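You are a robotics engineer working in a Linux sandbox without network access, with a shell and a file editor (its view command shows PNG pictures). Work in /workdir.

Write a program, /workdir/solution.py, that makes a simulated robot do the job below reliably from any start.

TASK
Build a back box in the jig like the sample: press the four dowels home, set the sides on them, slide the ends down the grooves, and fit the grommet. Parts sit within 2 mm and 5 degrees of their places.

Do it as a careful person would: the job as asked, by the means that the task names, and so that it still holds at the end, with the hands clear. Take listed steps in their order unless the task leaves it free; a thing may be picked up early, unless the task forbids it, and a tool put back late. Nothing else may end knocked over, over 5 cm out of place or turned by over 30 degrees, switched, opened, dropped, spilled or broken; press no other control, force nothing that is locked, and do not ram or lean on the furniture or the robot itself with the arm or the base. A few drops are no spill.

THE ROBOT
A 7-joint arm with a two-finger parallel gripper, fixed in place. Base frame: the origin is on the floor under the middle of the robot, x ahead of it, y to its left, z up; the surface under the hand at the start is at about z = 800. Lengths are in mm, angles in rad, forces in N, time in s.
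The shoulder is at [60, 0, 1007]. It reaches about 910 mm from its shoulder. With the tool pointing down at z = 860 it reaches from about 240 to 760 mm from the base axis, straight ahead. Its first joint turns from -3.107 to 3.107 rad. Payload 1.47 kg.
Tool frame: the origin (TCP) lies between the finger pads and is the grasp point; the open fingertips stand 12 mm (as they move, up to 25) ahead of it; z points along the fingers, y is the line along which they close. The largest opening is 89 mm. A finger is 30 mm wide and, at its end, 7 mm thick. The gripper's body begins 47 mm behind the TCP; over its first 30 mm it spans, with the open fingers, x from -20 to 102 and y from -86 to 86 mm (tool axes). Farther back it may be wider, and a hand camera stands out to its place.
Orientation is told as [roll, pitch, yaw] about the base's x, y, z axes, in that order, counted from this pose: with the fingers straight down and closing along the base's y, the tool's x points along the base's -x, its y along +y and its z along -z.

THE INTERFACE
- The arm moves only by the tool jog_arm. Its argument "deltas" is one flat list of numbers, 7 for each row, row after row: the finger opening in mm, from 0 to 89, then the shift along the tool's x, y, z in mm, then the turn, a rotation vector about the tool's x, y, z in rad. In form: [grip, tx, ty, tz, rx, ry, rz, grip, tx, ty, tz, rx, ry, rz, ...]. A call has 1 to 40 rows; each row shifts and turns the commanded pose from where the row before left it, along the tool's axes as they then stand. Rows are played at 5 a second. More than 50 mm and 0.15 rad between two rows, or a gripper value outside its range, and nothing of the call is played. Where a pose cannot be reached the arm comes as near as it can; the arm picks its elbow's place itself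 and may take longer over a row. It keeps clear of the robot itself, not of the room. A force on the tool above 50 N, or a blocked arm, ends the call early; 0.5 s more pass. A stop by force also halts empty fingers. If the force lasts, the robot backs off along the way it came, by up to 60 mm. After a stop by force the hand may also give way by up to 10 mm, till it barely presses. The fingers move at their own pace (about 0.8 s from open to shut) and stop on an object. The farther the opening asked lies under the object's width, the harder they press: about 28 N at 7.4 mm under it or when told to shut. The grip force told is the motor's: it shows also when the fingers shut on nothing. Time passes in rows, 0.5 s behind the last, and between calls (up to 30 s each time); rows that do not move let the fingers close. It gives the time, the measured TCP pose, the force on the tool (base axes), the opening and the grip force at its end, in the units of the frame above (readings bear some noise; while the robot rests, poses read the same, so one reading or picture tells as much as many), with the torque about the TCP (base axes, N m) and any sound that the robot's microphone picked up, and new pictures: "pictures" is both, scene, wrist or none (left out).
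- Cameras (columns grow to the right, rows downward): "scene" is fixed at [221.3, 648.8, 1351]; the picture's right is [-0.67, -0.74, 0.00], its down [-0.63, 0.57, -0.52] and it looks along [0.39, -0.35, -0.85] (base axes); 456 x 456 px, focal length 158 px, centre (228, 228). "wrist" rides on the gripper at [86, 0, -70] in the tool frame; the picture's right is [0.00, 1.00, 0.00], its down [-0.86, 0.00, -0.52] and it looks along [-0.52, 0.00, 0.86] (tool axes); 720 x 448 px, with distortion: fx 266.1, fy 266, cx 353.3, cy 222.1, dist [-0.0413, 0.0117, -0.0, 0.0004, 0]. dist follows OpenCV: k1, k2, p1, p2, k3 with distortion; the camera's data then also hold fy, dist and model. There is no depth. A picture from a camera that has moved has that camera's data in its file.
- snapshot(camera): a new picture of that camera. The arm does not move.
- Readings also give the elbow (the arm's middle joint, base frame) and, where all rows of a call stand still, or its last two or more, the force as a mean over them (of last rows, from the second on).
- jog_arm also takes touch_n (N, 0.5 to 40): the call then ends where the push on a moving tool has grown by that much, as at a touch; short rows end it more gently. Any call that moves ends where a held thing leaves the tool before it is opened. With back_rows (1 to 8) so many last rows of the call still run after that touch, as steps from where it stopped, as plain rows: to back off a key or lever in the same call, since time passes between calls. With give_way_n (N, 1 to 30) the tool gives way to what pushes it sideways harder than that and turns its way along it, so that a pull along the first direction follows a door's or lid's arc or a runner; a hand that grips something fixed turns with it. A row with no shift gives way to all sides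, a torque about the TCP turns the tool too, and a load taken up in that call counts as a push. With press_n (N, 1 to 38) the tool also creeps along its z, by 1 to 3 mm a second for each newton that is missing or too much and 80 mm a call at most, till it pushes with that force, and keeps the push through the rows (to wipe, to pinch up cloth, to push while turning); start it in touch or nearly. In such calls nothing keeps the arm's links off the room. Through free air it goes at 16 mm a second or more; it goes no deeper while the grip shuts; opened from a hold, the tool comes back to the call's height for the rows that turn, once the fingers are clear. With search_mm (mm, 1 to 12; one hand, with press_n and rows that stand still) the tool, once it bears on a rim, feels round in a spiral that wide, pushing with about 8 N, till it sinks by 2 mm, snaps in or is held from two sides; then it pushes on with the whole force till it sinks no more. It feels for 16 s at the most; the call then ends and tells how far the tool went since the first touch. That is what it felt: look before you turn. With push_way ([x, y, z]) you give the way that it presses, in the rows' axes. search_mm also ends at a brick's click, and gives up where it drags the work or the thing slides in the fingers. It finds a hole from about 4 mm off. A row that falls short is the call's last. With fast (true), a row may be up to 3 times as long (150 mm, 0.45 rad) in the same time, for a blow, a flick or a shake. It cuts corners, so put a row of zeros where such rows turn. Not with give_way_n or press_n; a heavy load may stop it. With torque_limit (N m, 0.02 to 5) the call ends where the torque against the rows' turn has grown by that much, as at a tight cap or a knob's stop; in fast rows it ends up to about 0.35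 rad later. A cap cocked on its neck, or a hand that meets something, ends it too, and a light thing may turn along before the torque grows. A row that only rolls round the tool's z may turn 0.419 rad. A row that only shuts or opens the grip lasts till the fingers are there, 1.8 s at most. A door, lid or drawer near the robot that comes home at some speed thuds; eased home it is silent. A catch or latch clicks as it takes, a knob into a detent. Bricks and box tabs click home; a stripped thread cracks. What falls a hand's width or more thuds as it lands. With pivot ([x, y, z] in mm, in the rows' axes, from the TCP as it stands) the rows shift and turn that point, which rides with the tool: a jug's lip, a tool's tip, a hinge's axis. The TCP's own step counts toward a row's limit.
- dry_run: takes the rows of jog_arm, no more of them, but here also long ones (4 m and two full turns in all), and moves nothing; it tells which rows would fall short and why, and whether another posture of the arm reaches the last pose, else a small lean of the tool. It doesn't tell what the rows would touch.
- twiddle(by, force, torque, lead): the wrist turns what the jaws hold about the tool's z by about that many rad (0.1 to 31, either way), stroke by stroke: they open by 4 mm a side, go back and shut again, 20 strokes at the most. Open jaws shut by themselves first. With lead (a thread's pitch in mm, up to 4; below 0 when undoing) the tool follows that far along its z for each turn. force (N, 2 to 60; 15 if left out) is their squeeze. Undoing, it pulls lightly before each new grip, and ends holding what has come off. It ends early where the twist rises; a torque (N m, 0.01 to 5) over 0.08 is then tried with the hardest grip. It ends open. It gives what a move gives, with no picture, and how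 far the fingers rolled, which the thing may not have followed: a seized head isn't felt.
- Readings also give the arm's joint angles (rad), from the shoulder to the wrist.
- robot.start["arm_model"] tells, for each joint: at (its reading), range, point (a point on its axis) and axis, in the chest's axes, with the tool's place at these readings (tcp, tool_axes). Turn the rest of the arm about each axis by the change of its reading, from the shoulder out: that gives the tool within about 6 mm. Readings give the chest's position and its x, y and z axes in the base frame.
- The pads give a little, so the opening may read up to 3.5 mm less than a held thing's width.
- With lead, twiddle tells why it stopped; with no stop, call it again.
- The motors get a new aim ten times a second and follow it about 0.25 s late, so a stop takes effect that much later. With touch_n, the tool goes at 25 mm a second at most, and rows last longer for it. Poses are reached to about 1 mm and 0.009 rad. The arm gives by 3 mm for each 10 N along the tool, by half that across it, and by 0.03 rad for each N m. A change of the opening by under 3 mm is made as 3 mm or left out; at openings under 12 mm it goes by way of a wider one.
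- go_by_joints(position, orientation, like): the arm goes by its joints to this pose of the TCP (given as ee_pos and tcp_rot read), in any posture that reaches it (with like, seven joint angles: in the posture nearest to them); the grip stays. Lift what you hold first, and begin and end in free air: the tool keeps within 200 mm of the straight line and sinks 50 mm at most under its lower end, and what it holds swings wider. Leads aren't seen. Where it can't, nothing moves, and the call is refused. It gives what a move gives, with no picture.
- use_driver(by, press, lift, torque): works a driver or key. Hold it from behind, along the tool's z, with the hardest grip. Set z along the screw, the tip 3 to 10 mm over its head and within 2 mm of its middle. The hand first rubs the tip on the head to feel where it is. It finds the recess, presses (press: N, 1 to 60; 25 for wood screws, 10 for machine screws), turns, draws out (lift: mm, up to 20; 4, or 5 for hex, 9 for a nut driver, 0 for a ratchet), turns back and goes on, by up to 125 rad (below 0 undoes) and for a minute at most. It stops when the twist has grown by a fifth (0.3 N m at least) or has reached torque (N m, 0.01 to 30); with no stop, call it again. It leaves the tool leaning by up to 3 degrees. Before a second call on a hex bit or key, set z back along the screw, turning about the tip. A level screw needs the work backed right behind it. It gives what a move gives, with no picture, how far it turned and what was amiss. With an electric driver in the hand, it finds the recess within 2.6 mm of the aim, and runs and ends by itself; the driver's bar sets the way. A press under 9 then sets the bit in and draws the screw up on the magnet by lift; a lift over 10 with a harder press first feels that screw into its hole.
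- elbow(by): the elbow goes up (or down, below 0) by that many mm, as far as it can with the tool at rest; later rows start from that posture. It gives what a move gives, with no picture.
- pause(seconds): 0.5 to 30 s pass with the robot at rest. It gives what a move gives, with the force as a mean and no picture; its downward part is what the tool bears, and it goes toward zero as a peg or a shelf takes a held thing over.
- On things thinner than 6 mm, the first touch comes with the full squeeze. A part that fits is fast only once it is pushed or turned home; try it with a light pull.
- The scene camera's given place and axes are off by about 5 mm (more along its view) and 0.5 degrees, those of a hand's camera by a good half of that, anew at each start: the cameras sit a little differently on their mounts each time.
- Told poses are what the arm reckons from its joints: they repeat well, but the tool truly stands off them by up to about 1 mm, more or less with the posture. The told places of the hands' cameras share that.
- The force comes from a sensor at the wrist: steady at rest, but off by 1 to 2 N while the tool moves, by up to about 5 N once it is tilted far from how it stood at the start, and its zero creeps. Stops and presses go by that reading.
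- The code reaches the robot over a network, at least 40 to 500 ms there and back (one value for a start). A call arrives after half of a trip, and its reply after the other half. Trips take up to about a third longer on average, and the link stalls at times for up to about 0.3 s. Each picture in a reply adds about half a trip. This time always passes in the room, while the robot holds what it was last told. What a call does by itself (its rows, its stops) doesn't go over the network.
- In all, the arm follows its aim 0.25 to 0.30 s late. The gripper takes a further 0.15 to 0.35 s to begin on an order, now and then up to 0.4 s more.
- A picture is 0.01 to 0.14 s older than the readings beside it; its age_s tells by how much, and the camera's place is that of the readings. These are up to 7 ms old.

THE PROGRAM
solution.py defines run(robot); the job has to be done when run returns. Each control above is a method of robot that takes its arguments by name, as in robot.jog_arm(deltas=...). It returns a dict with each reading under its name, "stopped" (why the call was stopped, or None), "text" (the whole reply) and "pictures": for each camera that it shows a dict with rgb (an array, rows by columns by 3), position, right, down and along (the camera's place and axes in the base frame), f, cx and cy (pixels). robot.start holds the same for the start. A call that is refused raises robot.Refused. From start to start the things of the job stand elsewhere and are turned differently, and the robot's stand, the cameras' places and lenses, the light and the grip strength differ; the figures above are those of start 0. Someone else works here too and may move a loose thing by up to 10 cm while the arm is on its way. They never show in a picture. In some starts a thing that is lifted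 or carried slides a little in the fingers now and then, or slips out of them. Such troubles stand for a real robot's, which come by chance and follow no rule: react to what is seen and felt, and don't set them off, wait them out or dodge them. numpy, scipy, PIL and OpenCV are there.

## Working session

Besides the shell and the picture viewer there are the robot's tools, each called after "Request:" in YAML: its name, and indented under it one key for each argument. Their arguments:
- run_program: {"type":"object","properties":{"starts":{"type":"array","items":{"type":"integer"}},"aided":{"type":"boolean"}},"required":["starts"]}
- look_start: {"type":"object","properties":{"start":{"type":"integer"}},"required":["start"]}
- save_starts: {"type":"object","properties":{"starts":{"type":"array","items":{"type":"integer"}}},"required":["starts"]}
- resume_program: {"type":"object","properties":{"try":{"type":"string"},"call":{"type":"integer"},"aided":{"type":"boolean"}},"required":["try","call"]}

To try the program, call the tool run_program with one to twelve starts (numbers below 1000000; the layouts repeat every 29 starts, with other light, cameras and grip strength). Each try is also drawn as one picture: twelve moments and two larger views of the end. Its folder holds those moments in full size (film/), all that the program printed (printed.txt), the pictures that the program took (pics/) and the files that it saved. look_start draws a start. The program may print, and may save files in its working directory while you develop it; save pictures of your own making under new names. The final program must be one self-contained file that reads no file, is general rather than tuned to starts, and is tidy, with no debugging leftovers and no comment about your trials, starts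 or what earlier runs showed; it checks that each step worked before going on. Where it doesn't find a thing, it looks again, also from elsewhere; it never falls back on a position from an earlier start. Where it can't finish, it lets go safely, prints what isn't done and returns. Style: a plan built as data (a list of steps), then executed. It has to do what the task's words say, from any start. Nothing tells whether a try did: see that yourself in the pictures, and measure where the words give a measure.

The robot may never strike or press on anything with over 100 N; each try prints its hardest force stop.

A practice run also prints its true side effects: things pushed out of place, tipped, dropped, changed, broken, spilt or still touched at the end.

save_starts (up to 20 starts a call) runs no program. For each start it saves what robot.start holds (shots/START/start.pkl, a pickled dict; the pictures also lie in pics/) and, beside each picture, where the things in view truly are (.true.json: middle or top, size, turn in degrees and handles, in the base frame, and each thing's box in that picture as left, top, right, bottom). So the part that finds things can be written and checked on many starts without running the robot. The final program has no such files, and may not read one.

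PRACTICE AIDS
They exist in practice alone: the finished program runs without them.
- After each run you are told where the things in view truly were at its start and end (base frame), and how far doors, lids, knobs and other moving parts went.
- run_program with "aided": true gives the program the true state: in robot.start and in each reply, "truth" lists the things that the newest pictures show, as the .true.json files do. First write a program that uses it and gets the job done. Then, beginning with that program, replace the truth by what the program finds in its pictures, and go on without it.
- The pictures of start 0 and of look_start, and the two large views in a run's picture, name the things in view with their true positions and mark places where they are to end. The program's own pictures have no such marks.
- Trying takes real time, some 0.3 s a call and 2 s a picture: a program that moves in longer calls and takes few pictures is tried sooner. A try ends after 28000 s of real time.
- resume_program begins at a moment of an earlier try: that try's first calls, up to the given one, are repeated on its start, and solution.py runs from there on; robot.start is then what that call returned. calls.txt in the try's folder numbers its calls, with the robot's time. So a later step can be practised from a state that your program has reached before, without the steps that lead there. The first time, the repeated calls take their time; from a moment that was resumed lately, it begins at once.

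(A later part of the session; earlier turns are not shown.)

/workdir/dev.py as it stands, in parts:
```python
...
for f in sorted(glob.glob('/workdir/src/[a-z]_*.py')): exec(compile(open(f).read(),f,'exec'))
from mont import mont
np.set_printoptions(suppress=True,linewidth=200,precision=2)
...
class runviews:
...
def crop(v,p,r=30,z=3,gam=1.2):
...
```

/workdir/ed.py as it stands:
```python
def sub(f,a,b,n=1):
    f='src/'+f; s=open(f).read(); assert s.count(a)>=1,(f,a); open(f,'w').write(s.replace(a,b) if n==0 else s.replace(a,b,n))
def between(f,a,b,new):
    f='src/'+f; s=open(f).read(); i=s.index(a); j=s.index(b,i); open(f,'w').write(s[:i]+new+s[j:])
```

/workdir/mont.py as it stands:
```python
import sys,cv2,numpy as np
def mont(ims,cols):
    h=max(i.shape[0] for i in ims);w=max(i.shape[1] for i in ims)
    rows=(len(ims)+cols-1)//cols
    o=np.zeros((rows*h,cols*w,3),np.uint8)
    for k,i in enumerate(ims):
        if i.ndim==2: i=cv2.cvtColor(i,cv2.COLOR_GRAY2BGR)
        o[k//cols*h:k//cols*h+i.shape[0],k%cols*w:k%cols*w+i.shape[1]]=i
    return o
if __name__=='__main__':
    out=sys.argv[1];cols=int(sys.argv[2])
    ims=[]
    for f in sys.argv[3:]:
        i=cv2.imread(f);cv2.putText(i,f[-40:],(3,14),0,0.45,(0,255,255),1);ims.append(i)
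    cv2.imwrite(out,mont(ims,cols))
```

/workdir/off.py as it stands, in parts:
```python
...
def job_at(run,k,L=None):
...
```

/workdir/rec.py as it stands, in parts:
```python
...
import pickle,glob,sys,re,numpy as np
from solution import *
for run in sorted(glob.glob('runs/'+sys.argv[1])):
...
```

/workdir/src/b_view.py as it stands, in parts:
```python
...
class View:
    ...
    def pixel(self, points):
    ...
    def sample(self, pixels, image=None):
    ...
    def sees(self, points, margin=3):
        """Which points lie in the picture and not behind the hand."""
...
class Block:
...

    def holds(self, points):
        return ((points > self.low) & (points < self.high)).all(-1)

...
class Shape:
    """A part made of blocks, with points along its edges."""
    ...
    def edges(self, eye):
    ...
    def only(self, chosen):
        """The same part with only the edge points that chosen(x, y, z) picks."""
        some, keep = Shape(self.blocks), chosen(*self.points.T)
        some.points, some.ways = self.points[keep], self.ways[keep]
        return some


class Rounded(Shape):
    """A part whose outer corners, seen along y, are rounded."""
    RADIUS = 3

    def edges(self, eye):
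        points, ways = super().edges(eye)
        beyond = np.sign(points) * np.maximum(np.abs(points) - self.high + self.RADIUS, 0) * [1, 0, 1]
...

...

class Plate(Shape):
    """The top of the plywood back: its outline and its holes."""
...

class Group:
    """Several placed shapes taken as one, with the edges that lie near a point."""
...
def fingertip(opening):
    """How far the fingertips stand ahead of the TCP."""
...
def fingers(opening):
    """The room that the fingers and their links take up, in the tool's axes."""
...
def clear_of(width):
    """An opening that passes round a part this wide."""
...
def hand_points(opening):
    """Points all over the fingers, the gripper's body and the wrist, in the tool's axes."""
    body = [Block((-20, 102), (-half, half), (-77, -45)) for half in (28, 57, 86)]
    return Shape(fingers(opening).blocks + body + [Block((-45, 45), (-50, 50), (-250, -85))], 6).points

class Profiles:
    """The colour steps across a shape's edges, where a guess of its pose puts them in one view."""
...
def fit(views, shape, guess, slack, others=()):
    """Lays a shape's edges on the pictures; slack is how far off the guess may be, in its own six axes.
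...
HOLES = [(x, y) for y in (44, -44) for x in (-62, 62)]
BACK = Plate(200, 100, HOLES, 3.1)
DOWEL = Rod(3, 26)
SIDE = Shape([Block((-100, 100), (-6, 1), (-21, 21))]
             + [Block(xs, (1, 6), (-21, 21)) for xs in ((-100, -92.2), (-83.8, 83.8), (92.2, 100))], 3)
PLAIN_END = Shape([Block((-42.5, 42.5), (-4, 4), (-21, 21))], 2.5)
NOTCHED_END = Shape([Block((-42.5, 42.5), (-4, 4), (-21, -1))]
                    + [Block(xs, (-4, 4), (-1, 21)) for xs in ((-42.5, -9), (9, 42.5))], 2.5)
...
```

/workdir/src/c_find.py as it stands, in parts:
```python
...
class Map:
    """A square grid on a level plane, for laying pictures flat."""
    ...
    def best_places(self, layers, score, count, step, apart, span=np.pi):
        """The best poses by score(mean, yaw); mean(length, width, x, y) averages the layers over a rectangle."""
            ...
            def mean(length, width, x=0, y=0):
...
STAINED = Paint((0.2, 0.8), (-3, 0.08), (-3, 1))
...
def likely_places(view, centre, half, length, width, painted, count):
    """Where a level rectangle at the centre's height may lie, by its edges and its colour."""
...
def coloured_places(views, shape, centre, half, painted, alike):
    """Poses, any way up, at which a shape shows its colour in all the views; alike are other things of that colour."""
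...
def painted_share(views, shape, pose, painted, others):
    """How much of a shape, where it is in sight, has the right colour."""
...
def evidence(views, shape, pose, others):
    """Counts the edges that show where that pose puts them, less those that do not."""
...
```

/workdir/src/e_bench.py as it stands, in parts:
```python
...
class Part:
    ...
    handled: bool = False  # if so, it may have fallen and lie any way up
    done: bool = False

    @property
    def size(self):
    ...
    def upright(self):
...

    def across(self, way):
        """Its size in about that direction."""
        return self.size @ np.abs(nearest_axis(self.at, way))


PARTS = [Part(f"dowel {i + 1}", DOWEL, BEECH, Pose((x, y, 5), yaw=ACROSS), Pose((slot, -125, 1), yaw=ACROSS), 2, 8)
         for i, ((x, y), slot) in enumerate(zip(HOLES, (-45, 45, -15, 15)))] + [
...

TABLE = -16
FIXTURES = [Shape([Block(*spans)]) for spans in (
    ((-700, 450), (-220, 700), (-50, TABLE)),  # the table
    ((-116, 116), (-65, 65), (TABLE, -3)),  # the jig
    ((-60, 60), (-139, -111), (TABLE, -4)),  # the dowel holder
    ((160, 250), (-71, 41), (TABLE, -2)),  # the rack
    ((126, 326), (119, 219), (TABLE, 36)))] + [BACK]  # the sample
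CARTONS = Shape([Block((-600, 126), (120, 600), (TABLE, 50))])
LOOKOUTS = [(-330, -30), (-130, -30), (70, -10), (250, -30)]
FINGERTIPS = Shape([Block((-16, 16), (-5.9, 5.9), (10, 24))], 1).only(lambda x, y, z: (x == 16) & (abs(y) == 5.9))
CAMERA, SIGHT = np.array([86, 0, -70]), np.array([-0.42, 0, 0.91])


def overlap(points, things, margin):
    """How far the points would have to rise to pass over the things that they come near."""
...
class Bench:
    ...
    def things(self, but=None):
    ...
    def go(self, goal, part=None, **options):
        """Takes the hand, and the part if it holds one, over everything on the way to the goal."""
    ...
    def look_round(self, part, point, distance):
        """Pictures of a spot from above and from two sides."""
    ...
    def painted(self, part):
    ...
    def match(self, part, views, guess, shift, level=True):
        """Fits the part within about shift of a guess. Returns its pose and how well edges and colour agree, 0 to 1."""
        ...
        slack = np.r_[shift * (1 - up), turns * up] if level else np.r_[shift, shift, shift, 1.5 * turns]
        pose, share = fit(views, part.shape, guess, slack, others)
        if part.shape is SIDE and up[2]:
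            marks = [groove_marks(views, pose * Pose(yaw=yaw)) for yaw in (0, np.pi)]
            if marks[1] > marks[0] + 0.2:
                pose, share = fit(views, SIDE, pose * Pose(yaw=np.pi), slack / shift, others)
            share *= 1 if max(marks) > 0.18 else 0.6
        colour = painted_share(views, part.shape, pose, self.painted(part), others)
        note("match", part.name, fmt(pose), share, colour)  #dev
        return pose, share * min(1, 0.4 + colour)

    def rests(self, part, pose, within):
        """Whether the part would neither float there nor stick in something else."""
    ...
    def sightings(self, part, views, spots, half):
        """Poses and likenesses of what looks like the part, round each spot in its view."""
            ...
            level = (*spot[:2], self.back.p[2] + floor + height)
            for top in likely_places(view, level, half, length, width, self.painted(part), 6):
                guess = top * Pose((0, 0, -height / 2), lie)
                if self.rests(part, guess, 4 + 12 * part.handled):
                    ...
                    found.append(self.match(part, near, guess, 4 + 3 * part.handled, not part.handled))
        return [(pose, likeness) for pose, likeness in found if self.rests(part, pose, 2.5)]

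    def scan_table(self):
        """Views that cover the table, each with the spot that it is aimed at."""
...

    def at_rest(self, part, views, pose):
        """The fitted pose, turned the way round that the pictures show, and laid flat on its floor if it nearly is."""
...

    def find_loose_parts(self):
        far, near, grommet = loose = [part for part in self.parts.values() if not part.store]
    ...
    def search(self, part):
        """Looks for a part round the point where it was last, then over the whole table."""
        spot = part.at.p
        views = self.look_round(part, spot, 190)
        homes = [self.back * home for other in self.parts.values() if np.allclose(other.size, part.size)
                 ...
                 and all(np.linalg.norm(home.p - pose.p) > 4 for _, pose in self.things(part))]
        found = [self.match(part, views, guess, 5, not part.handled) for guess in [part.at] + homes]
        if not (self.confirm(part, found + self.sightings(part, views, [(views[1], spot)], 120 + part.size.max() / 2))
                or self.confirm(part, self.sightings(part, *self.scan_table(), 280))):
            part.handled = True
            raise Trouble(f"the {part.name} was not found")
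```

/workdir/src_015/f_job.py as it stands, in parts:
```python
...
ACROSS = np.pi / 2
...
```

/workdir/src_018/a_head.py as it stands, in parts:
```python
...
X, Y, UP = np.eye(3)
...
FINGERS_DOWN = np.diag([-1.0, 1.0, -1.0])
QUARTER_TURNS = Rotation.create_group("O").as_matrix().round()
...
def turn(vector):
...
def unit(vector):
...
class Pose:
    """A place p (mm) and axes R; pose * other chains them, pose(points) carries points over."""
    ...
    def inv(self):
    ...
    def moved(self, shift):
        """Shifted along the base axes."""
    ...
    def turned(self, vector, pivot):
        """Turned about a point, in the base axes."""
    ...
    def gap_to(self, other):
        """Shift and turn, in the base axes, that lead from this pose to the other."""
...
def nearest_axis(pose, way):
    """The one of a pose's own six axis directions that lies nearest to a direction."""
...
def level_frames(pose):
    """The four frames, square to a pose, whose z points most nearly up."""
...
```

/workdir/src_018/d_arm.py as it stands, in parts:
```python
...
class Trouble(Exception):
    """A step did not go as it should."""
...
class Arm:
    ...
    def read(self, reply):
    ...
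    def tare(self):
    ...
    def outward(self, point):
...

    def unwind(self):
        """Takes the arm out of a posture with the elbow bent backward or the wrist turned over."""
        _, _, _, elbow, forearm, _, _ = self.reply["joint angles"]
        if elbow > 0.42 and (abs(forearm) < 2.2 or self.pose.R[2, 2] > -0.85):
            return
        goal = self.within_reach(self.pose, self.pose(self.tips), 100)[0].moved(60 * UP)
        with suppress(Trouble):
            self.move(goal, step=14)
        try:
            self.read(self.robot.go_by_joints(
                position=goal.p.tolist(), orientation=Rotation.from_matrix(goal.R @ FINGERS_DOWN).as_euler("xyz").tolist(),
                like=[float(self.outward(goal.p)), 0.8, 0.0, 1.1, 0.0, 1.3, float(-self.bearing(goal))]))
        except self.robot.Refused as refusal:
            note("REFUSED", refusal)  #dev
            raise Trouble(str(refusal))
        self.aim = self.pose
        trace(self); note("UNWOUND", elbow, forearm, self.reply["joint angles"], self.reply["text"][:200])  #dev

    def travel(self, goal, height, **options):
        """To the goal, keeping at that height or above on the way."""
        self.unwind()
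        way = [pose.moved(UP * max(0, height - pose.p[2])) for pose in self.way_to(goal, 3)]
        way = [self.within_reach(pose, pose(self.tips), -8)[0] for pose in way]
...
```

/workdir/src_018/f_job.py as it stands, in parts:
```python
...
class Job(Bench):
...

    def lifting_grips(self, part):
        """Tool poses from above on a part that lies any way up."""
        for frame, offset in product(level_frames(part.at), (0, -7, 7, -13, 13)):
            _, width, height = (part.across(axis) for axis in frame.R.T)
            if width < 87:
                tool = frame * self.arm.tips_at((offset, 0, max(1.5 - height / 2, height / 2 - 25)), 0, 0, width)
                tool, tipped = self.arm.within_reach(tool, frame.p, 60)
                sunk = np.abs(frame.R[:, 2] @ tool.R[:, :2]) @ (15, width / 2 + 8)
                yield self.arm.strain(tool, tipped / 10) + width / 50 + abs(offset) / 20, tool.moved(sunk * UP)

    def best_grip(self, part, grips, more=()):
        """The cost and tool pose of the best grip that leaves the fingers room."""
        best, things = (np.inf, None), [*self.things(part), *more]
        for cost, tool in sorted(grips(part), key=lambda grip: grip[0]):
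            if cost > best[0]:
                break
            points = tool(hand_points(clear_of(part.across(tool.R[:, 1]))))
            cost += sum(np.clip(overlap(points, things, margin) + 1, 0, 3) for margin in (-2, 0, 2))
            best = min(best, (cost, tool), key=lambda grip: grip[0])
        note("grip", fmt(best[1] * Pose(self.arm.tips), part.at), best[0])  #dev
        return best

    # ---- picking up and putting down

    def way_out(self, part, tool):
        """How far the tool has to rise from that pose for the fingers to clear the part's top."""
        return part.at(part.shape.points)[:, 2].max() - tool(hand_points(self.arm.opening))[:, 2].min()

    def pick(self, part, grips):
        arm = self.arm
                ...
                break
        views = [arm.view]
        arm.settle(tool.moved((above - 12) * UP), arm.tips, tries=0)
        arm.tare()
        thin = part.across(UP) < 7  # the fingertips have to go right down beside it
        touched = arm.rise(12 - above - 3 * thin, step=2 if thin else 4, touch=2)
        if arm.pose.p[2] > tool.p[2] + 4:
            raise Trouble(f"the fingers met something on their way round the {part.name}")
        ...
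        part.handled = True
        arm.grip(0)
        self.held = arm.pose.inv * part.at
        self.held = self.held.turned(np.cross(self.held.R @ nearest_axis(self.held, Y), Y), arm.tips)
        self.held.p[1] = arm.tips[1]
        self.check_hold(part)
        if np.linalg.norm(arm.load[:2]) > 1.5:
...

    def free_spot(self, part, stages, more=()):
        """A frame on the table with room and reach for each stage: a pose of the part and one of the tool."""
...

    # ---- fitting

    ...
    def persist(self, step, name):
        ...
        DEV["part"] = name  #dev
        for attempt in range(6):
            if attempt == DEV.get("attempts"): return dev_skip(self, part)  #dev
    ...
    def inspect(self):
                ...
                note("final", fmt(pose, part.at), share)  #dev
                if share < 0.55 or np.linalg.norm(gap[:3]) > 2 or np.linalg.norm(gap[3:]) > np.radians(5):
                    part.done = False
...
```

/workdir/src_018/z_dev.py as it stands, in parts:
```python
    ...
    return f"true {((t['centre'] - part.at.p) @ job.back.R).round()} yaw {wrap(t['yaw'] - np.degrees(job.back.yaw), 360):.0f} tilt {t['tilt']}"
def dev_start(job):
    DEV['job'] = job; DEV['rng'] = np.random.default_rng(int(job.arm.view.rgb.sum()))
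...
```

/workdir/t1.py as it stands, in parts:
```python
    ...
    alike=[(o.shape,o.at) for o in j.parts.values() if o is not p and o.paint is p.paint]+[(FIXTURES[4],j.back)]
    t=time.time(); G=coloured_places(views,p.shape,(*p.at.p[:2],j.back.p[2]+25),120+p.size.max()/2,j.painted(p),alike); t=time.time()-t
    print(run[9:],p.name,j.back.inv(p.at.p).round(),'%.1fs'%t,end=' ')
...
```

View /workdir/v/nf.png

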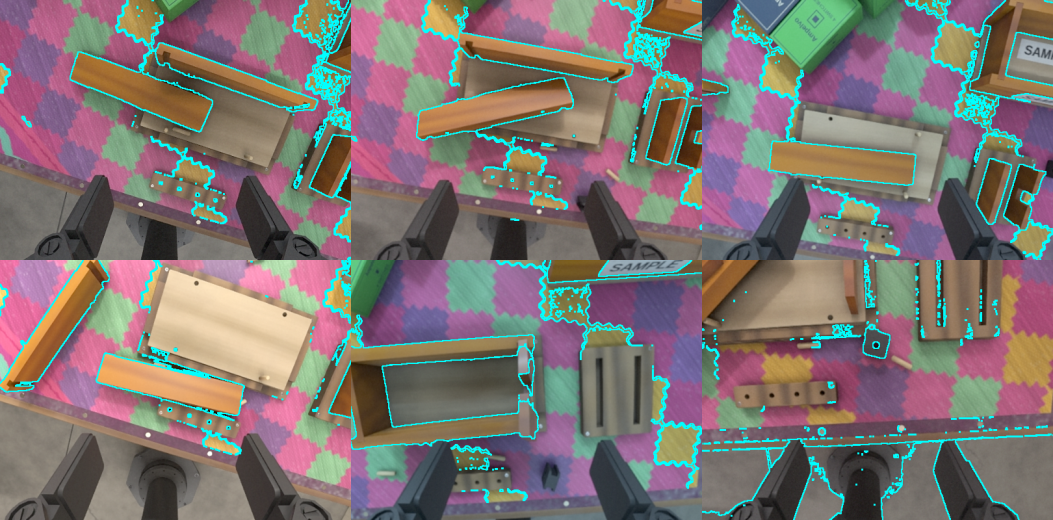

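```bash
cd /workdir && cat > e1.py <<'E'
from ed import *
between('c_find.py','def coloured_places(','def painted_share(','''def coloured_places(views, shape, floor, half, painted, alike):
    """Poses, any way up and over a spot of the floor, at which a shape just fills a patch of its colour in all views.

    alike are the other things of that colour; what they cover counts neither for a pose nor against it.
    """
    masks = []
    for view in views:
        mask = painted(view.smooth).astype(np.float32)
        for other, pose in alike:
            cv2.fillConvexPoly(mask, cv2.convexHull(view.pixel(pose(other.corners)).round().astype(np.int32)), 0.5)
        masks.append(cv2.GaussianBlur(mask, (0, 0), 1.5))

    def coloured(points):
        return sum(view.sample(view.pixel(points), mask) for view, mask in zip(views, masks)).mean(-1) / len(views)

    random, found = np.random.default_rng(0), []
    outline = random.permutation(shape.points)[:100]
    levers = np.sqrt(shape.high @ shape.high - shape.high ** 2)
    seeds = floor + random.uniform((-half, -half, 0), (half, half, 70), (40000, 3))
    seeds = seeds[coloured(seeds[:, None] + 8 * np.array([X, Y, -X, -Y])) > 0.6]
    for _ in range(8 if len(seeds) else 0):
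        places, turns = random.choice(seeds, 3000), Rotation.from_euler("xyz", random.normal(size=(3000, 3)) * (9, 0.3, 9))
        for spread in 0.8 ** np.arange(14):
            inner, outer = (places[:, None] + (outline + by * np.sign(outline)) @ turns.inv().as_matrix()
                            for by in (-1.5, 3 + 4 * spread))
            sunk = np.maximum(floor[2] - inner[..., 2].min(-1), 0)
            best = np.argsort(0.7 * coloured(outer) - coloured(inner) + sunk / 100)[np.arange(400) % 10]
            steps = random.normal(size=(400, 6)) * spread * (np.arange(400) >= 10)[:, None]
            places, turns = places[best] + 10 * steps[:, :3], turns[best] * Rotation.from_rotvec(14 * steps[:, 3:] / levers)
        found.append(Pose(places[0], turns[0].as_matrix()))
    return found


''')
E
python3 e1.py; sed -i 's/j.back.p\[2\]+25/j.back.p[2]+TABLE/; s/,(.41.,545,(111,-73,-4)))/)/' t1.py; python3 t1.py
```

```text
31 near side [-54. -35.   6.] 2.7s | 0>1 t89 0.59 | 1>1 t91 0.60 | 1>1 t91 0.59 | 1>1 t91 0.59 | 1>1 t91 0.60 | 1>1 t91 0.59 | 1>1 t89 0.59 | 1>1 t89 0.60 
32 far side [-106. -169.    5.] 2.6s | 2>1 t91 0.52 | 1>1 t91 0.52 | 1>1 t89 0.52 | 2>1 t91 0.93 | 1>1 t91 0.52 | 1>1 t91 0.51 | 1>1 t89 0.52 | 1>1 t89 0.53 
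38 far side [-81.   2.   5.] 2.5s | 2>2 t89 0.49 | 1>2 t91 0.50 | 2>2 t91 0.89 | 2>2 t89 0.48 | 2>2 t89 0.49 | 1>2 t91 0.50 | 1>2 t91 0.49 | 2>2 t89 0.49 
41 near side [-14. -44.   5.] 2.5s | 4>2 t86 0.43 | 2>2 t94 0.44 | 4>2 t86 0.42 | 4>2 t86 0.42 | 3>2 t94 0.45 | 3>2 t86 0.46 | 3>2 t86 0.43 | 3>2 t94 0.43 
44 far side [-0. 44.  5.] 2.6s | 1>0 t101 0.49 | 1>0 t101 0.83 | 1>0 t79 0.50 | 1>0 t101 0.49 | 1>0 t79 0.50 | 1>0 t79 0.50 | 2>0 t101 0.49 | 1>0 t101 0.48 
50 far side [-54. -88.   5.] 2.5s | 5>2 t78 0.40 | 5>9 t81 0.37 | 4>9 t81 0.38 | 4>7 t82 0.40 | 2>1 t106 0.46 | 4>2 t78 0.40 | 5>2 t78 0.41 | 2>1 t106 0.47 
51 near side [-273.  -43.    6.] 2.6s | 1>2 t87 0.56 | 1>2 t87 0.57 | 1>2 t87 0.57 | 1>2 t87 0.55 | 1>2 t87 0.55 | 1>2 t87 0.55 | 1>1 t93 0.57 | 1>2 t87 0.55 
42 notched end [87. -0.  5.] 2.5s | 21>20 t17 0.34 | 4>1 t28 0.84 | 21>16 t25 0.40 | 56>57 t24 0.43 | 23>18 t159 0.42 | 3>1 t152 0.69 | 17>16 t146 0.40 | 18>16 t145 0.40 
```

```bash
cd /workdir && cat > e1.py <<'E'
from ed import *
# ---- shapes
sub('b_view.py','''    def holds(self, points):
        return ((points > self.low)''','''    def grid(self, pitch):
        counts = ((self.high - self.low) / pitch).astype(int) + 2
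        return np.array(list(product(*map(np.linspace, self.low, self.high, counts))))

    def holds(self, points):
        return ((points > self.low)''')
between('b_view.py','''    body = [Block((-20, 102)''','class Profiles','''    body = [Block((-20, 102), (-86, 86), (-77, -45)), Block((-45, 45), (-50, 50), (-250, -85))]
    return np.vstack([block.grid((7, 7, 13)) for block in fingers(opening).blocks] + [block.grid(18) for block in body])


''')
between('b_view.py','class Plate(Shape):','class Group:','')
sub('b_view.py','''        some.points, some.ways = self.points[keep], self.ways[keep]
        return some
''','''        some.points, some.ways = self.points[keep], self.ways[keep]
        return some

    def drilled(self, middles):
        """The part with the rims of dowel holes, bored along z, among its edges."""
        spokes = np.array([turn(a * UP) @ X for a in np.linspace(0, 2 * np.pi, 12, endpoint=False)])
        self.points = np.vstack([self.points] + [middle + 3.1 * spokes for middle in middles])
        self.ways = np.vstack([self.ways] + [np.cross(UP, spokes)] * len(middles))
        return self
''')
sub('b_view.py','BACK = Plate(200, 100, HOLES, 3.1)','''BACK = Shape([Block((-100, 100), (-50, 50), (-10, 0))], 4).only(lambda x, y, z: z == 0)
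BACK.drilled([(x, y, 0) for x, y in HOLES])''')
sub('b_view.py','''(92.2, 100))], 3)
''','''(92.2, 100))], 3)
SIDE.drilled([(x, 0, -21) for x in (-62, 62)])
''')
sub('b_view.py','''    def drilled(self, middles):
        """The part with the rims of dowel holes, bored along z, among its edges."""''','''    def drill(self, middles):
        """Adds the rims of dowel holes, bored along z, to the edges."""''')
sub('b_view.py','''* len(middles))
        return self
''','''* len(middles))
''')
sub('b_view.py','.drilled(','.drill(',0)
# ---- bench
between('e_bench.py','TABLE = -16','LOOKOUTS','''TABLE = -16
SAMPLE = Shape([Block((126, 326), (119, 219), (TABLE, 36))])
CARTONS = Shape([Block((-600, 126), (120, 600), (TABLE, 50))])
FIXTURES = [Shape([Block(*spans)]) for spans in (
    ((-700, 450), (-220, 700), (-50, TABLE)),  # the table
    ((-114, 114), (-62, 62), (TABLE, -10)),  # the jig's plate
    ((-110, -70), (-60, 60), (TABLE, -3.5)),  # its stops
    ((70, 110), (-60, 60), (TABLE, -3.5)),
    ((-60, 60), (-139, -111), (TABLE, -4)),  # the dowel holder
    ((160, 250), (-71, 41), (TABLE, -2)),  # the rack
)] + [BACK, SAMPLE]
''')
between('e_bench.py','''    def across(self, way):''','PARTS = ','''    def across(self, way):
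        """Its extent in that direction."""
        return np.ptp(self.at(self.shape.points) @ way)


''')
sub('e_bench.py','''    done: bool = False
''','''    misses: tuple = ()  # points where the fingers shut on nothing
    done: bool = False
''')
between('e_bench.py','''        pose, share = fit(views, part.shape, guess, slack, others)
        if part.shape is SIDE''','''            marks = [groove''','''        pose, share = fit(views, part.shape, guess, slack, others)
        if not level and part.shape is not DOWEL:
            twins = [pose * Pose(R=R) for R in QUARTER_TURNS if np.allclose(np.abs(R) @ part.size, part.size)]
            pose = max(twins, key=lambda twin: evidence(views, part.shape, twin, others)
                       - 3 * np.linalg.norm(part.at.gap_to(twin)[3:]))
            pose, share = fit(views, part.shape, pose, slack / shift, others)
        if part.shape is SIDE and up[2]:
''')
sub('e_bench.py','''        return pose, share * min(1, 0.4 + colour)
''','''        doubt = 0.12 * sum(np.linalg.norm(pose.p - point) < 4 for point in part.misses)
        return pose, share * min(1, 0.4 + colour) - doubt
''')
sub('e_bench.py','''        return [(pose, likeness) for pose, likeness in found if self.rests(part, pose, 2.5)]
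''','''        return found

    def tumbled(self, part, views, spot, half):
        """Sightings of a side or an end that may lie aslant on other things."""
        alike = [(other.shape, other.at) for other in self.parts.values() if other is not part and other.paint is STAINED]
        guesses = coloured_places(views, part.shape, np.r_[spot[:2], self.back.p[2] + TABLE], half, self.painted(part),
                                  alike + [(SAMPLE, self.back)])
        return [self.match(part, views, guess * Pose(R=turn(roll * X)), 6, False)
                for guess, roll in product(guesses, (0, -0.5, 0.5))]
''')
between('e_bench.py','    def at_rest(','    def find_loose_parts','''    def at_rest(self, part, pose):
        """The fitted pose, laid flat on its floor if it nearly is."""
        if part.shape is DOWEL and nearest_axis(pose, UP)[2]:
            return Pose(pose.p, turn(np.cross(UP, pose.R[:, 2] * np.sign(pose.R[2, 2]))) @ turn(self.ahead * UP))
        points = part.shape.points
        flat = pose.turned(np.cross(level_frames(pose)[0].R[:, 2], UP), pose.p)
        flat = flat.moved(UP * overlap(flat(points), self.things(part), -2))
        return flat if np.linalg.norm(flat(points) - pose(points), axis=1).max() < 3 else pose

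    def confirm(self, part, sightings):
        """Takes a close look at the best sightings, and notes where the part is if it is one of them."""
        tried, best = [], (None, 0.6)
        for pose, likeness in sorted(sightings, key=lambda sighting: -sighting[1]):
            if likeness < 0.4 or len(tried) == 3 or best[1] > (0.72 if part.handled else 0.6):
                break
            if self.rests(part, pose, 2.5) and all(np.linalg.norm(pose.p - point) > 10 for point in tried):
                tried.append(pose.p)
                pose, likeness = self.match(part, self.look_round(part, pose.p, 135), pose, 3, not part.handled)
                if likeness > best[1] and self.rests(part, pose, 2.5):
                    best = pose, likeness
        if best[0]:
            part.at = self.at_rest(part, best[0]) if part.handled else best[0]
            note("FOUND", part.name, fmt(part.at), best[1], true(self, part))  #dev
        return bool(best[0])

''')
between('e_bench.py','''        found = [self.match(part, views, guess, 5''','''            part.handled = True
            raise Trouble(f"the {part.name} was not''','''        found = [self.match(part, views, guess, 5, not part.handled) for guess in [part.at] + homes]
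        found += self.sightings(part, views, [(views[1], spot)], half)
        if part.handled and part.paint is STAINED:
            found += self.tumbled(part, views, spot, half)
        if not (self.confirm(part, found) or self.confirm(part, self.sightings(part, *self.scan_table(), 280))):
''')
sub('e_bench.py','''        spot = part.at.p
''','''        spot, half = part.at.p, 120 + part.size.max() / 2
''')
E
python3 e1.py; sed -n '/def rests/,/def sightings/p' src/e_bench.py
```

```text
    def rests(self, part, pose, within):
        """Whether the part would neither float there nor stick in something else."""
        things = self.things(part)
        return (overlap(pose(part.shape.points), things, -within) < within
                and overlap(pose(part.shape.points), things, within) > -within)

    def sightings(self, part, views, spots, half):
```

```bash
cd /workdir && cat > e1.py <<'E'
from ed import *
between('e_bench.py','    def rests(','    def sightings','''    def seats(self, part):
        """The slots and places that are free and would take the part."""
        seats = [self.back * seat for other in self.parts.values() if np.allclose(other.size, part.size)
                 for seat in (other.store, other.place) if seat]
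        return [seat for seat in seats if all(np.linalg.norm(seat.p - pose.p) > 4 for _, pose in self.things(part))]

    def rests(self, part, pose, within):
        """Whether the part would sit in a seat there, or else neither float nor stick in something."""
        things, points = self.things(part), pose(part.shape.points)
        seated = any(np.linalg.norm((seat.p - pose.p)[:2]) < part.size[1] + 1 for seat in self.seats(part))
        return ((seated and abs(pose.R[2, 2]) > 0.7)
                or (overlap(points, things, -within) < within and overlap(points, things, within) > -within))

''')
between('e_bench.py','''        homes = [self.back * home''','''        found += self.sightings''','''        seats = [seat for seat in self.seats(part) if np.linalg.norm(seat.p - spot) < 150]
        found = [self.match(part, views, guess, 5, not part.handled) for guess in [part.at] + seats]
''')
E
python3 e1.py; cat > t1.py <<'E'
from off import *
import time
cases=(('31',283,(-117,-4,5)),('32',187,(-101,-176,-9)),('38',256,(-155,-23,-9)),('41',235,(-55,-25,18)),('44',218,(-35,-13,9)),('50',309,(-54,-91,-4)),('51',346,(-298,-34,-9)),('42',398,(91,-4,52)),('41',545,(111,-73,-4)),('31',32,(-54,-38,13)),('45',93,(57,12,13)))
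ims=[]
for run,k,tp in cases[int(sys.argv[1]):]:
    run='017_start'+run; V=runviews(run); j,p=job_at(run,k,V.log); views=[V[k+i] for i in range(3)]
    t=time.time(); half=120+p.size.max()/2
    G=j.sightings(p,views,[(views[1],p.at.p)],half)
    if p.paint is STAINED: G+=j.tumbled(p,views,p.at.p,half)
    G=sorted([g for g in G if j.rests(p,g[0],2.5)],key=lambda g:-g[1])
    print(run[9:],p.name,'%.0fs'%(time.time()-t),end=' ')
    for m,l in G[:3]: print('| e%.0f t%.0f %.2f'%(np.linalg.norm(j.back.inv(m.p)-tp),np.degrees(np.arccos(m.R[2,2])),l),end=' ')
    print()
E
python3 t1.py 0
```

```text
31 near side 27s | e2 t91 0.95 | e2 t91 0.95 | e2 t89 0.94 
32 far side 31s | e1 t91 0.93 | e1 t89 0.89 | e1 t89 0.89 
38 far side 32s | e2 t89 0.85 | e2 t89 0.83 | e2 t89 0.83 
41 near side 28s | e1 t123 0.86 | e1 t123 0.86 | e1 t123 0.86 
44 far side 27s | e1 t81 0.82 | e1 t81 0.82 | e1 t81 0.82 
50 far side 31s | e1 t106 0.76 | e1 t106 0.76 | e1 t106 0.75 
51 near side 33s | e1 t87 0.95 | e1 t87 0.94 | e1 t88 0.93 
42 notched end 26s | e1 t28 0.84 | e1 t28 0.83 | e3 t37 0.49 
41 grommet 7s | e159 t66 0.28 | e80 t84 0.23 
31 dowel 1 3s | e151 t33 0.55 | e38 t92 0.52 | e100 t94 0.44 
45 dowel 2 3s | e69 t102 0.62 | e59 t8 0.41 | e69 t25 0.38 
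```

```bash
cd /workdir && cat > e1.py <<'E'
from ed import *
sub('c_find.py','''    seeds = seeds[coloured(seeds[:, None] + 8 * np.array([X, Y, -X, -Y])) > 0.6]
''','''    near, far = (coloured(seeds[:, None] + radius * np.array([X, Y, -X, -Y])) for radius in (8, 2 * shape.high.max()))
    seeds = seeds[(near > 0.6) & (far < 0.6)]
''')
sub('c_find.py','def coloured_places(','''def bright_spots(views, centre, half, count):
    """Where the top of a dowel may be, at the centre's height: a spot that is lighter than its rim in all views."""
    plane, layers = Map(centre, half, 1), []
    for view in views:
        light = np.log(view.sample(view.pixel(plane.points)).clip(0).mean(-1) + 8)
        layers.append((cv2.GaussianBlur(light, (0, 0), 1) - cv2.morphologyEx(light, cv2.MORPH_OPEN, np.ones((9, 9))))
                      * view.sees(plane.points))
    found = plane.best_places(np.min(layers, 0), lambda mean, _: mean(3, 3) - 1.5 * mean(15, 15), count, np.pi, 8)
    return [pose for _, pose in found]


def coloured_places(''')
between('e_bench.py','''            for top in likely_places(''','''                guess = top * Pose''','''            tops = (bright_spots(views, level, half, 6) if length < 10 and len(spots) == 1
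                    else likely_places(view, level, half, length, width, self.painted(part), 6))
            for top in tops:
''')
sub('e_bench.py','''        """Sightings of a side or an end that may lie aslant on other things."""
        alike = [(other.shape, other.at) for other in self.parts.values() if other is not part and other.paint is STAINED]''','''        """Sightings, by its colour, of a part that may lie aslant on other things."""
        alike = [(other.shape, other.at) for other in self.parts.values() if other.paint is part.paint and other is not part]''')
sub('e_bench.py','if part.handled and part.paint is STAINED:','if part.handled and part.shape is not DOWEL:')
E
python3 e1.py; sed -i 's/if p.paint is STAINED/if p.shape is not DOWEL/' t1.py; python3 t1.py 7
```

```text
42 notched end 24s | e1 t28 0.84 | e1 t28 0.83 | e3 t37 0.49 
41 grommet 14s | e159 t66 0.28 | e80 t84 0.23 
31 dowel 1 3s | e1 t1 0.76 | e38 t92 0.52 | e100 t94 0.44 
45 dowel 2 3s | e1 t3 0.63 | e69 t102 0.62 | e126 t82 0.26 
```

```bash
cd /workdir && cat > t2.py <<'E'
from off import *
run='017_start41'; k=545; V=runviews(run); j,p=job_at(run,k,V.log); views=[V[k+i] for i in range(3)]
G=coloured_places(views,p.shape,np.r_[p.at.p[:2],j.back.p[2]+TABLE],133,j.painted(p),[])
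for g in G:
    m,l=j.match(p,views,g,6,False); print(fmt(g),'>',round(l,2),j.rests(p,m,2.5))
cv2.imwrite('v/nf.png',np.hstack([crop(v,j.back(111,-73,-4),40,3,.8) for v in views]))
E
python3 t2.py
```

```text
[109.02 -72.85  -3.99] rpy [ 83.49 -20.44 166.03] > 0.76 False
[109.59 -73.5   -3.88] rpy [  73.8     6.38 -102.91] > 0.77 False
[108.96 -73.08  -4.37] rpy [ 82.73 -17.16 167.32] > 0.76 False
[110.65 -73.1   -3.47] rpy [-91.37  26.24 -13.67] > 0.77 False
[109.22 -72.96  -3.62] rpy [ 83.83 -18.36 166.02] > 0.77 False
[110.58 -73.39  -2.29] rpy [-91.54  20.49 -17.29] > 0.77 False
[110.53 -73.27  -2.68] rpy [-90.79  23.05 -17.94] > 0.77 False
[109.25 -73.03  -3.73] rpy [ 82.34 -18.17 167.37] > 0.78 False
```

View /workdir/v/nf.png

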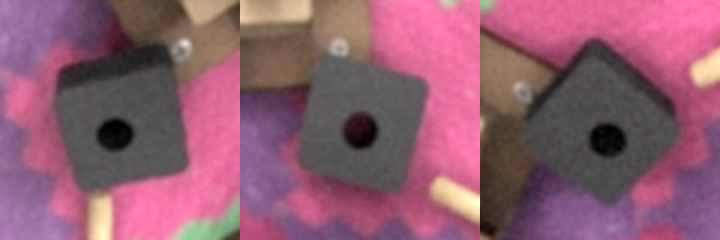

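```bash
cd /workdir && cat > t2.py <<'E'
from off import *
run='017_start41'; k=545; V=runviews(run); j,p=job_at(run,k,V.log); views=[V[k+i] for i in range(3)]
g=coloured_places(views,p.shape,np.r_[p.at.p[:2],j.back.p[2]+TABLE],133,j.painted(p),[])[0]
m,l=j.match(p,views,g,6,False); print(fmt(m),[round(overlap(m(p.shape.points),[t],-2.5)) for t in j.things(p)])
a=np.linspace(0,2*np.pi,24,endpoint=False)
for run in ('016_start0','016_start10','016_start20','016_start28'):
    V=runviews(run); ks=[k for k in V if V.log[k-1]['job']['parts']['grommet'][0] is None][-3:]; j,_=job_at(run,ks[-1]+1,V.log); P=j.parts['grommet'].at
    best=[]
    for z,r in product(np.arange(-5,5.1,.5),np.arange(3,5.1,.25)):
        s=0
        for k in ks:
            v=V.__dict__.setdefault('c',{}).get(k) or V.c.setdefault(k,V[k]); e=P.inv(v.pose.p); y=7.3*np.sign(e[1])
            ring=lambda r:v.sample(v.pixel(P(np.c_[r*np.cos(a),y+0*a,z+r*np.sin(a)]))).mean()
            s+=abs(ring(r+.8)-ring(r-.8))*abs(unit(e)[1])
        best.append((round(s,1),z,r))
    print(run,[tuple(map(float,b)) for b in sorted(best)[-2:]])
E
python3 t2.py
```

```text
[110.24 -72.9   -5.08] rpy [-101.21   -3.54  163.71] [0, -1, -100, 6, -100, -100, -100, -100, -100, -100, -100, -100, -100, -100, -100, -100]
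016_start0 [(2.8, 2.0, 4.0), (2.9, 2.0, 4.25)]
016_start10 [(2.6, 2.0, 4.25), (2.6, 2.0, 4.5)]
016_start20 [(1.1, 2.0, 4.25), (1.1, 2.5, 4.0)]
016_start28 [(0.4, 3.0, 4.25), (0.4, 5.0, 3.0)]
```

```bash
cd /workdir && cat > e1.py <<'E'
from ed import *
between('b_view.py','    def drill(','class Rounded','''    def drill(self, middles, radius=3.1, axis=UP):
        """Adds the rims of round holes to the edges."""
        spokes = np.array([turn(a * axis) @ X for a in np.linspace(0, 2 * np.pi, 12, endpoint=False)])
        self.points = np.vstack([self.points] + [middle + radius * spokes for middle in middles])
        self.ways = np.vstack([self.ways] + [np.cross(axis, spokes)] * len(middles))


''')
open('src/b_view.py','a').write('GROMMET.drill([(0, y, 2.2) for y in (-7.3, 7.3)], 4.1, Y)\n')
between('e_bench.py','''    ((-110, -70), (-60, 60)''','''    ((-60, 60), (-139''','''    *((xs, (-59, 59), (TABLE, -3.5)) for xs in ((-100, -70), (70, 100))),  # its stops
    *(((-109, 109), ys, (TABLE, -3.5)) for ys in ((-50, -33), (33, 50))),
''')
# ---- arm
between('d_arm.py','    def unwind(','    def travel(','''    def unwind(self):
        """Keeps the elbow up, and takes the arm out of a posture with a joint turned over."""
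        _, _, upper_arm, elbow, forearm, _, _ = self.reply["joint angles"]
        with suppress(self.robot.Refused):
            if elbow < 0.42 or abs(upper_arm) > 1.6 or (abs(forearm) > 2.2 and self.pose.R[2, 2] < -0.85):
                goal = self.within_reach(self.pose, self.pose(self.tips), 100)[0].moved(60 * UP)
                if elbow > 0.42:
                    goal = goal.moved(UP * 100 + (450 * unit(goal.p - self.shoulder) - goal.p + self.shoulder) * [1, 1, 0])
                with suppress(Trouble):
                    self.move(goal, step=14)
                self.read(self.robot.go_by_joints(
                    position=goal.p.tolist(),
                    orientation=Rotation.from_matrix(goal.R @ FINGERS_DOWN).as_euler("xyz").tolist(),
                    like=[float(self.outward(goal.p)), 0.8, 0.0, 1.1, 0.0, 1.3, float(-self.bearing(goal))]))
                self.aim = self.pose
                trace(self); note("UNWOUND", upper_arm, elbow, forearm, self.reply["joint angles"])  #dev
            elif abs(upper_arm) > 0.5:
                self.read(self.robot.elbow(by=150))
                trace(self); note("ELBOW", upper_arm, self.reply["joint angles"], self.reply["text"][-150:].replace("\\n", " "))  #dev

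''')
# ---- job
between('f_job.py','    def lifting_grips(','    def best_grip(','''    def lifting_grips(self, part):
        """Tool poses from above on a part that lies any way up; the jaws turn it square to them as they shut."""
        arm, things = self.arm, self.things(part)
        thickness = part.size @ np.abs(nearest_axis(part.at, UP))
        depth = max(1.5 - thickness / 2, thickness / 2 - 25)
        frames = level_frames(part.at) + [Pose(part.at.p, yaw=self.back.yaw + k * np.pi / 8) for k in range(16)]
        for frame, offset in product(frames, (0, -7, 7, -13, 13, -19, 19, -35, 35, -60, 60)):
            length, width, _ = (part.across(axis) for axis in frame.R.T)
            if width < 70 and abs(offset) < length / 2 + 17:
                tool, tipped = arm.within_reach(frame * arm.tips_at((offset, 0, depth), 0, 0, width), frame.p, 60)
                tool = tool.moved(UP * max(0, overlap(tool(hand_points(clear_of(width))), things, 1.5) + 1))
                short = frame.inv(tool(np.clip(-offset, -12, 12), 0, fingertip(width)))[2] - depth
                askew = np.arccos(np.abs(frame.R[:, 1] @ part.at.R).max().clip(max=1))
                yield (arm.strain(tool, tipped / 10) + width / 50 + abs(offset) / 20 + 4 * askew
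                       + 12 * max(short, 0) / min(thickness, 20)), tool

    def tipping_grip(self, part, pose):
        """A slanted grip on the fallen part at that pose, and the axes that it has once it is tipped forward."""
        up = nearest_axis(pose, UP)
        forward = X if up[2] or (up[1] and part.shape is SIDE) else -UP
        axes = np.array([forward, np.cross(up, forward), up])
        _, width, height = np.abs(axes) @ part.size
        corner = self.arm.tips_at((-4, 0, max(1.5 - height / 2, -15)), 0, 1.13 if height < 100 else ACROSS, width)
        return Pose(R=axes.T) * corner * Pose(15 * X), turn(ACROSS * Y) @ axes

''')
between('f_job.py','    def pick(','''        views = [arm.view]
        arm.settle''','''    def pick(self, part, grips, close_in=False):
        """Takes the part by the best grip. With close_in, fingers that go down beside it then feel their way to it."""
        arm = self.arm
        for _ in range(3):
            cost, tool = self.best_grip(part, grips)
            if cost > 25:
                raise Trouble(f"the fingers can't get at the {part.name}")
            arm.opening = clear_of(part.across(tool.R[:, 1]))
            above = max(self.way_out(part, tool), overlap(tool(hand_points(arm.opening)), self.things(part), 3)) + 20
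            self.go(tool.moved(above * UP), look=True)
            pose, likeness = self.match(part, [arm.view], part.at, 3)
            if likeness < (0.45 if part.handled else 0.58):
                raise Trouble(f"the {part.name} is not where it was")
            tool, part.at = pose * part.at.inv * tool, pose
            if np.abs(arm.aim.gap_to(tool.moved(above * UP)) * [1, 1, 1, 50, 50, 50]).max() < 6:
                break
''')
between('f_job.py','''        thin = part.across(UP) < 7''','''        if arm.pose.p[2] > tool.p[2] + 4:''','''        aside = tool.inv(part.at.p)[0]
        if close_in and 15 < abs(aside) < 25 and not arm.move(tool.moved(3 * UP), step=2, touch=2):
            arm.move(arm.aim.moved((aside - np.clip(aside, -10, 10)) * tool.R[:, 0] * [1, 1, 0]), step=1, touch=2)
            tool = Pose((*arm.aim.p[:2], tool.p[2]), tool.R)
        thin = part.across(UP) < 10  # the fingertips have to go right down beside it
        touched = arm.rise(tool.p[2] - arm.aim.p[2] - 3 * thin, step=2 if thin else 4, touch=2)
''')
between('f_job.py','''        self.held = arm.pose.inv * part.at
''','''        self.held.p[1] = arm.tips[1]''','''        held = arm.pose.inv * part.at
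        pinched = held.R[:, np.argmin(np.abs(part.size - arm.width) - 3 * np.abs(held.R[1]))]
        self.held = held.turned(unit(np.cross(pinched, Y)) * np.arccos(min(abs(pinched[1]), 1)) * np.sign(pinched[1]), arm.tips)
''')
between('f_job.py','    def free_spot(','    # ---- fitting','''    def free_spot(self, part, axes, grips, more):
        """A pose of the part on the table, with those axes but for its yaw, that has room and reach for the grips."""
        arm, options, things = self.arm, [], [*self.things(part), (CARTONS, self.back), *more]
        stand = Pose((0, 0, TABLE + part.size @ np.abs(axes[2]) / 2), axes)
        hands = [grip(hand_points(clear_of(part.size @ np.abs(grip.R[:, 1])))) for grip in grips]
        points = np.vstack([part.shape.points + axes[2], *hands])
        for x, y, yaw in product(range(-300, 321, 20), range(-115, 76, 20), np.arange(24) * np.pi / 12):
            pose = self.back * Pose((x, y, 0), yaw=yaw) * stand
            tools = [pose * grip for grip in grips]
            if all(arm.reaches(tool.moved((stand.p[2] + 80) * UP)) for tool in tools):
                options.append((sum(map(arm.strain, tools)) + np.linalg.norm(pose.p - arm.pose.p) / 1000 + y / 500, pose))
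        for margin, (_, pose) in product((20, 8), sorted(options, key=lambda option: option[0])):
            if self.back.inv(pose(part.shape.corners))[:, 1].min() > -145 and overlap(pose(points), things[1:], margin) < -4:
                note("spot", fmt(pose), _, [round(arm.bearing(pose * g), 1) for g in grips])  #dev
                return pose
        raise Trouble(f"there is no room to put the {part.name} down")

    def set_down(self, part, axes=None, more=()):
        """Puts the part on a free spot of the table, with those axes or else the same way up as it is held."""
        arm, pose = self.arm, self.arm.pose * self.held
        axes = level_frames(pose)[0].R.T @ pose.R if axes is None else axes
        next_grip = [] if axes[2, 2] > 0.5 else [self.tipping_grip(part, Pose(R=axes))[0]]
        pose = self.free_spot(part, axes, [self.held.inv] + next_grip, more)
        self.go(pose.moved(20 * UP) * self.held.inv, part)
        arm.tare()
        arm.rise(-26, step=1.5, touch=1.5)
        arm.move(look=True)  #dev
        self.let_go(part, pose)

    def upend(self, part):
        """Gives a fallen part a quarter turn toward upright, or first lays it where there is room for that."""
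        grip, axes = self.tipping_grip(part, part.at)

        def grips(_):
            tool = part.at * grip
            return [(self.arm.strain(tool) + 10 * (not self.arm.reaches(tool.moved(60 * UP))), tool)]

        [(cost, tool)] = grips(part)
        hand = tool(hand_points(clear_of(part.across(tool.R[:, 1]))))
        if cost < 4 and overlap(hand, self.things(part)[1:], 4) < -1 and np.abs(part.at.R[2]).max() > 0.999:
            self.pick(part, grips)
            self.set_down(part, axes)
        else:
            self.pick(part, self.lifting_grips, close_in=True)
            self.set_down(part)

    def recover(self, part):
        """Gets clear after a trouble, finds the part again and has it stand upright."""
        arm = self.arm
        if not self.holds(part):
            if self.held:
                pose, self.held = arm.pose * self.held, None
                part.at = pose.moved(UP * overlap(pose(part.shape.points), self.things(part)[:1], 0))
            arm.grip(max(arm.opening, clear_of(arm.width * (arm.opening == 0))))
        with suppress(Trouble):
            arm.rise(25, step=5)
        if self.held:
            self.set_down(part)
        for _ in range(7):
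            self.search(part)
            if part.upright:
                return
            self.upend(part)
        raise Trouble(f"the {part.name} does not stay upright")

''')
sub('f_job.py','''        arm.grip(0)
        held =''','''        arm.grip(0)
        part.misses += (part.at.p,) * (arm.width < 2)
        held =''')
sub('f_job.py','if share < 0.55 or','if share < 0.45 or')
sub('f_job.py','for attempt in range(6)','for attempt in range(8)')
sub('z_dev.py','def dev_start(job):','def print(*a): say("    PRINT", *a)\ndef dev_start(job):')
E
python3 e1.py; sh build.sh; cat > t1.py <<'E'
from off import *
import time
for run,k in (('32',37),('33',69),('35',37),('35',63),('35',233),('41',82),('43',70),('45',203),('50',111),('50',162),('50',449),('32',280),('32',345),('31',598),('45',265),('43',320)):
    j,p=job_at('017_start'+run,k); t=time.time(); c,T=j.best_grip(p,j.lifting_grips); t=time.time()-t
    tips=T*Pose(j.arm.tips); H=T.inv*p.at
    print(run,p.name,j.back.inv(p.at.p).round(),'cost %.1f'%c,'off %.0f'%H.p[0],'width %.0f'%p.across(T.R[:,1]),'tipz %.1f'%j.back.inv(tips.p)[2],'tilt %.0f'%np.degrees(np.arccos(-T.R[2,2])),'%.1fs'%t,end=' ')
    pin=H.R[:,np.abs(H.R[1]).argmax()]; j.held=H.turned(unit(np.cross(pin,Y))*np.arccos(min(abs(pin[1]),1))*np.sign(pin[1]),j.arm.tips); j.arm.pose=T
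    pose=T*j.held; axes=level_frames(pose)[0].R.T@pose.R; hold=j.held.inv
    try:
        for _ in range(4):
            t=time.time(); nxt=[] if axes[2,2]>.5 else [j.tipping_grip(p,Pose(R=axes))[0]]
            S=j.free_spot(p,axes,[hold]+nxt,()); print(j.back.inv(S.p)[:2].round(),'%.1f'%sum(j.arm.strain(S*g) for g in [hold]+nxt),'%.0fs'%(time.time()-t),end=' ')
            if not nxt: break
            hold,axes=j.tipping_grip(p,S); j.arm.pose=S*hold
    except Trouble as e: print('NO ROOM',end='')
    print()
E
python3 t1.py
```

```text
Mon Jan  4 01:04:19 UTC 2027Traceback (most recent call last):
  File "/workdir/t1.py", line 6, in <module>
    print(run,p.name,j.back.inv(p.at.p).round(),'cost %.1f'%c,'off %.0f'%H.p[0],'width %.0f'%p.across(T.R[:,1]),'tipz %.1f'%j.back.inv(tips.p)[2],'tilt %.0f'%np.degrees(np.arccos(-T.R[2,2])),'%.1fs'%t,end=' ')
    ~~~~~^^^^^^^^^^^^^^^^^^^^^^^^^^^^^^^^^^^^^^^^^^^^^^^^^^^^^^^^^^^^^^^^^^^^^^^^^^^^^^^^^^^^^^^^^^^^^^^^^^^^^^^^^^^^^^^^^^^^^^^^^^^^^^^^^^^^^^^^^^^^^^^^^^^^^^^^^^^^^^^^^^^^^^^^^^^^^^^^^^^^^^^^^^^^^^^^^^^^^^^^
TypeError: print() got an unexpected keyword argument 'end'
```

```bash
cd /workdir && sed -i 's/^from mont import mont/globals().pop("print",None)\nfrom mont import mont/' dev.py && sed -i 's/^from solution import \*/pass/' rec.py && python3 t1.py
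```

```text
32 dowel 1 [ -73. -149.  -13.] cost 14.1 off -19 width 6 tipz -8.0 tilt 0 0.3s [-220. -115.] 0.2 1s [-240. -115.] 0.1 0s 
33 dowel 2 [  33. -108.  -12.] cost 2.2 off -19 width 27 tipz -13.9 tilt 0 0.3s [ 220. -115.] 1.6 3s [ 260. -115.] 0.0 0s 
35 dowel 1 [-91. -83. -12.] cost 1.3 off 7 width 10 tipz -13.6 tilt 0 0.3s [-240. -115.] 0.2 1s [-260. -115.] 0.1 0s 
35 dowel 1 [-98. -77. -13.] cost 3.3 off 7 width 20 tipz -14.5 tilt 0 0.3s [-240. -115.] 0.2 1s [-260. -115.] 0.1 0s 
35 dowel 2 [109. 136. -13.] cost 25.5 off -7 width 26 tipz -3.2 tilt 28 0.4s [ 180. -115.] 0.1 0s [ 160. -115.] 0.1 0s 
41 dowel 2 [ 32. -68. -11.] cost 1.8 off 13 width 27 tipz -12.6 tilt 0 0.3s [-260. -115.] 0.4 3s [-260. -115.] 0.1 1s 
43 dowel 2 [  11. -103.  -13.] cost 3.6 off -13 width 25 tipz -14.1 tilt 0 0.3s [-200. -115.] 0.1 1s [-220. -115.] 0.1 0s 
45 dowel 4 [ 14. -92. -11.] cost 2.5 off 0 width 26 tipz -13.0 tilt 0 0.3s [ 120. -115.] 0.1 1s [ 120. -115.] 0.1 0s 
50 dowel 1 [ -3. 101. -13.] cost 7.4 off -14 width 27 tipz -8.5 tilt 20 0.4s [-300. -115.] 0.1 2s [-300. -115.] 0.1 0s 
50 dowel 2 [ 49. -88. -12.] cost 20.6 off 7 width 27 tipz -3.7 tilt 0 0.3s [ 160. -115.] 0.1 1s [ 200. -115.] 0.1 0s 
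50 grommet [135.   5.  -9.] cost 3.1 off 0 width 37 tipz -15.2 tilt 0 0.3s [ 120. -115.] 0.1 0s [ 120. -115.] 0.1 0s 
32 near side [-163.  -11.   -2.] cost 2.9 off 0 width 53 tipz -9.6 tilt 3 0.1s [-240.  -75.] 0.1 1s [-160. -115.] 1.5 0s [-200. -115.] 0.1 0s 
32 notched end [190. -11.   2.] cost 0.9 off -0 width 42 tipz -1.8 tilt 0 0.1s NO ROOM
31 notched end [136.  -6. -12.] cost 20.5 off 0 width 42 tipz -3.8 tilt 0 0.1s [-240.  -95.] 1.8 3s [-240.  -95.] 0.1 0s 
45 near side [-120.  -72.    3.] cost 0.9 off 0 width 42 tipz -3.1 tilt 7 0.1s [-200.  -95.] 0.1 0s [-220.  -95.] 1.5 0s [-240. -115.] 0.1 0s 
43 grommet [154.  24.   3.] cost 0.6 off 0 width 27 tipz -2.0 tilt 20 0.3s [ 120. -115.] 0.1 0s [ 120. -115.] 0.1 0s 
```

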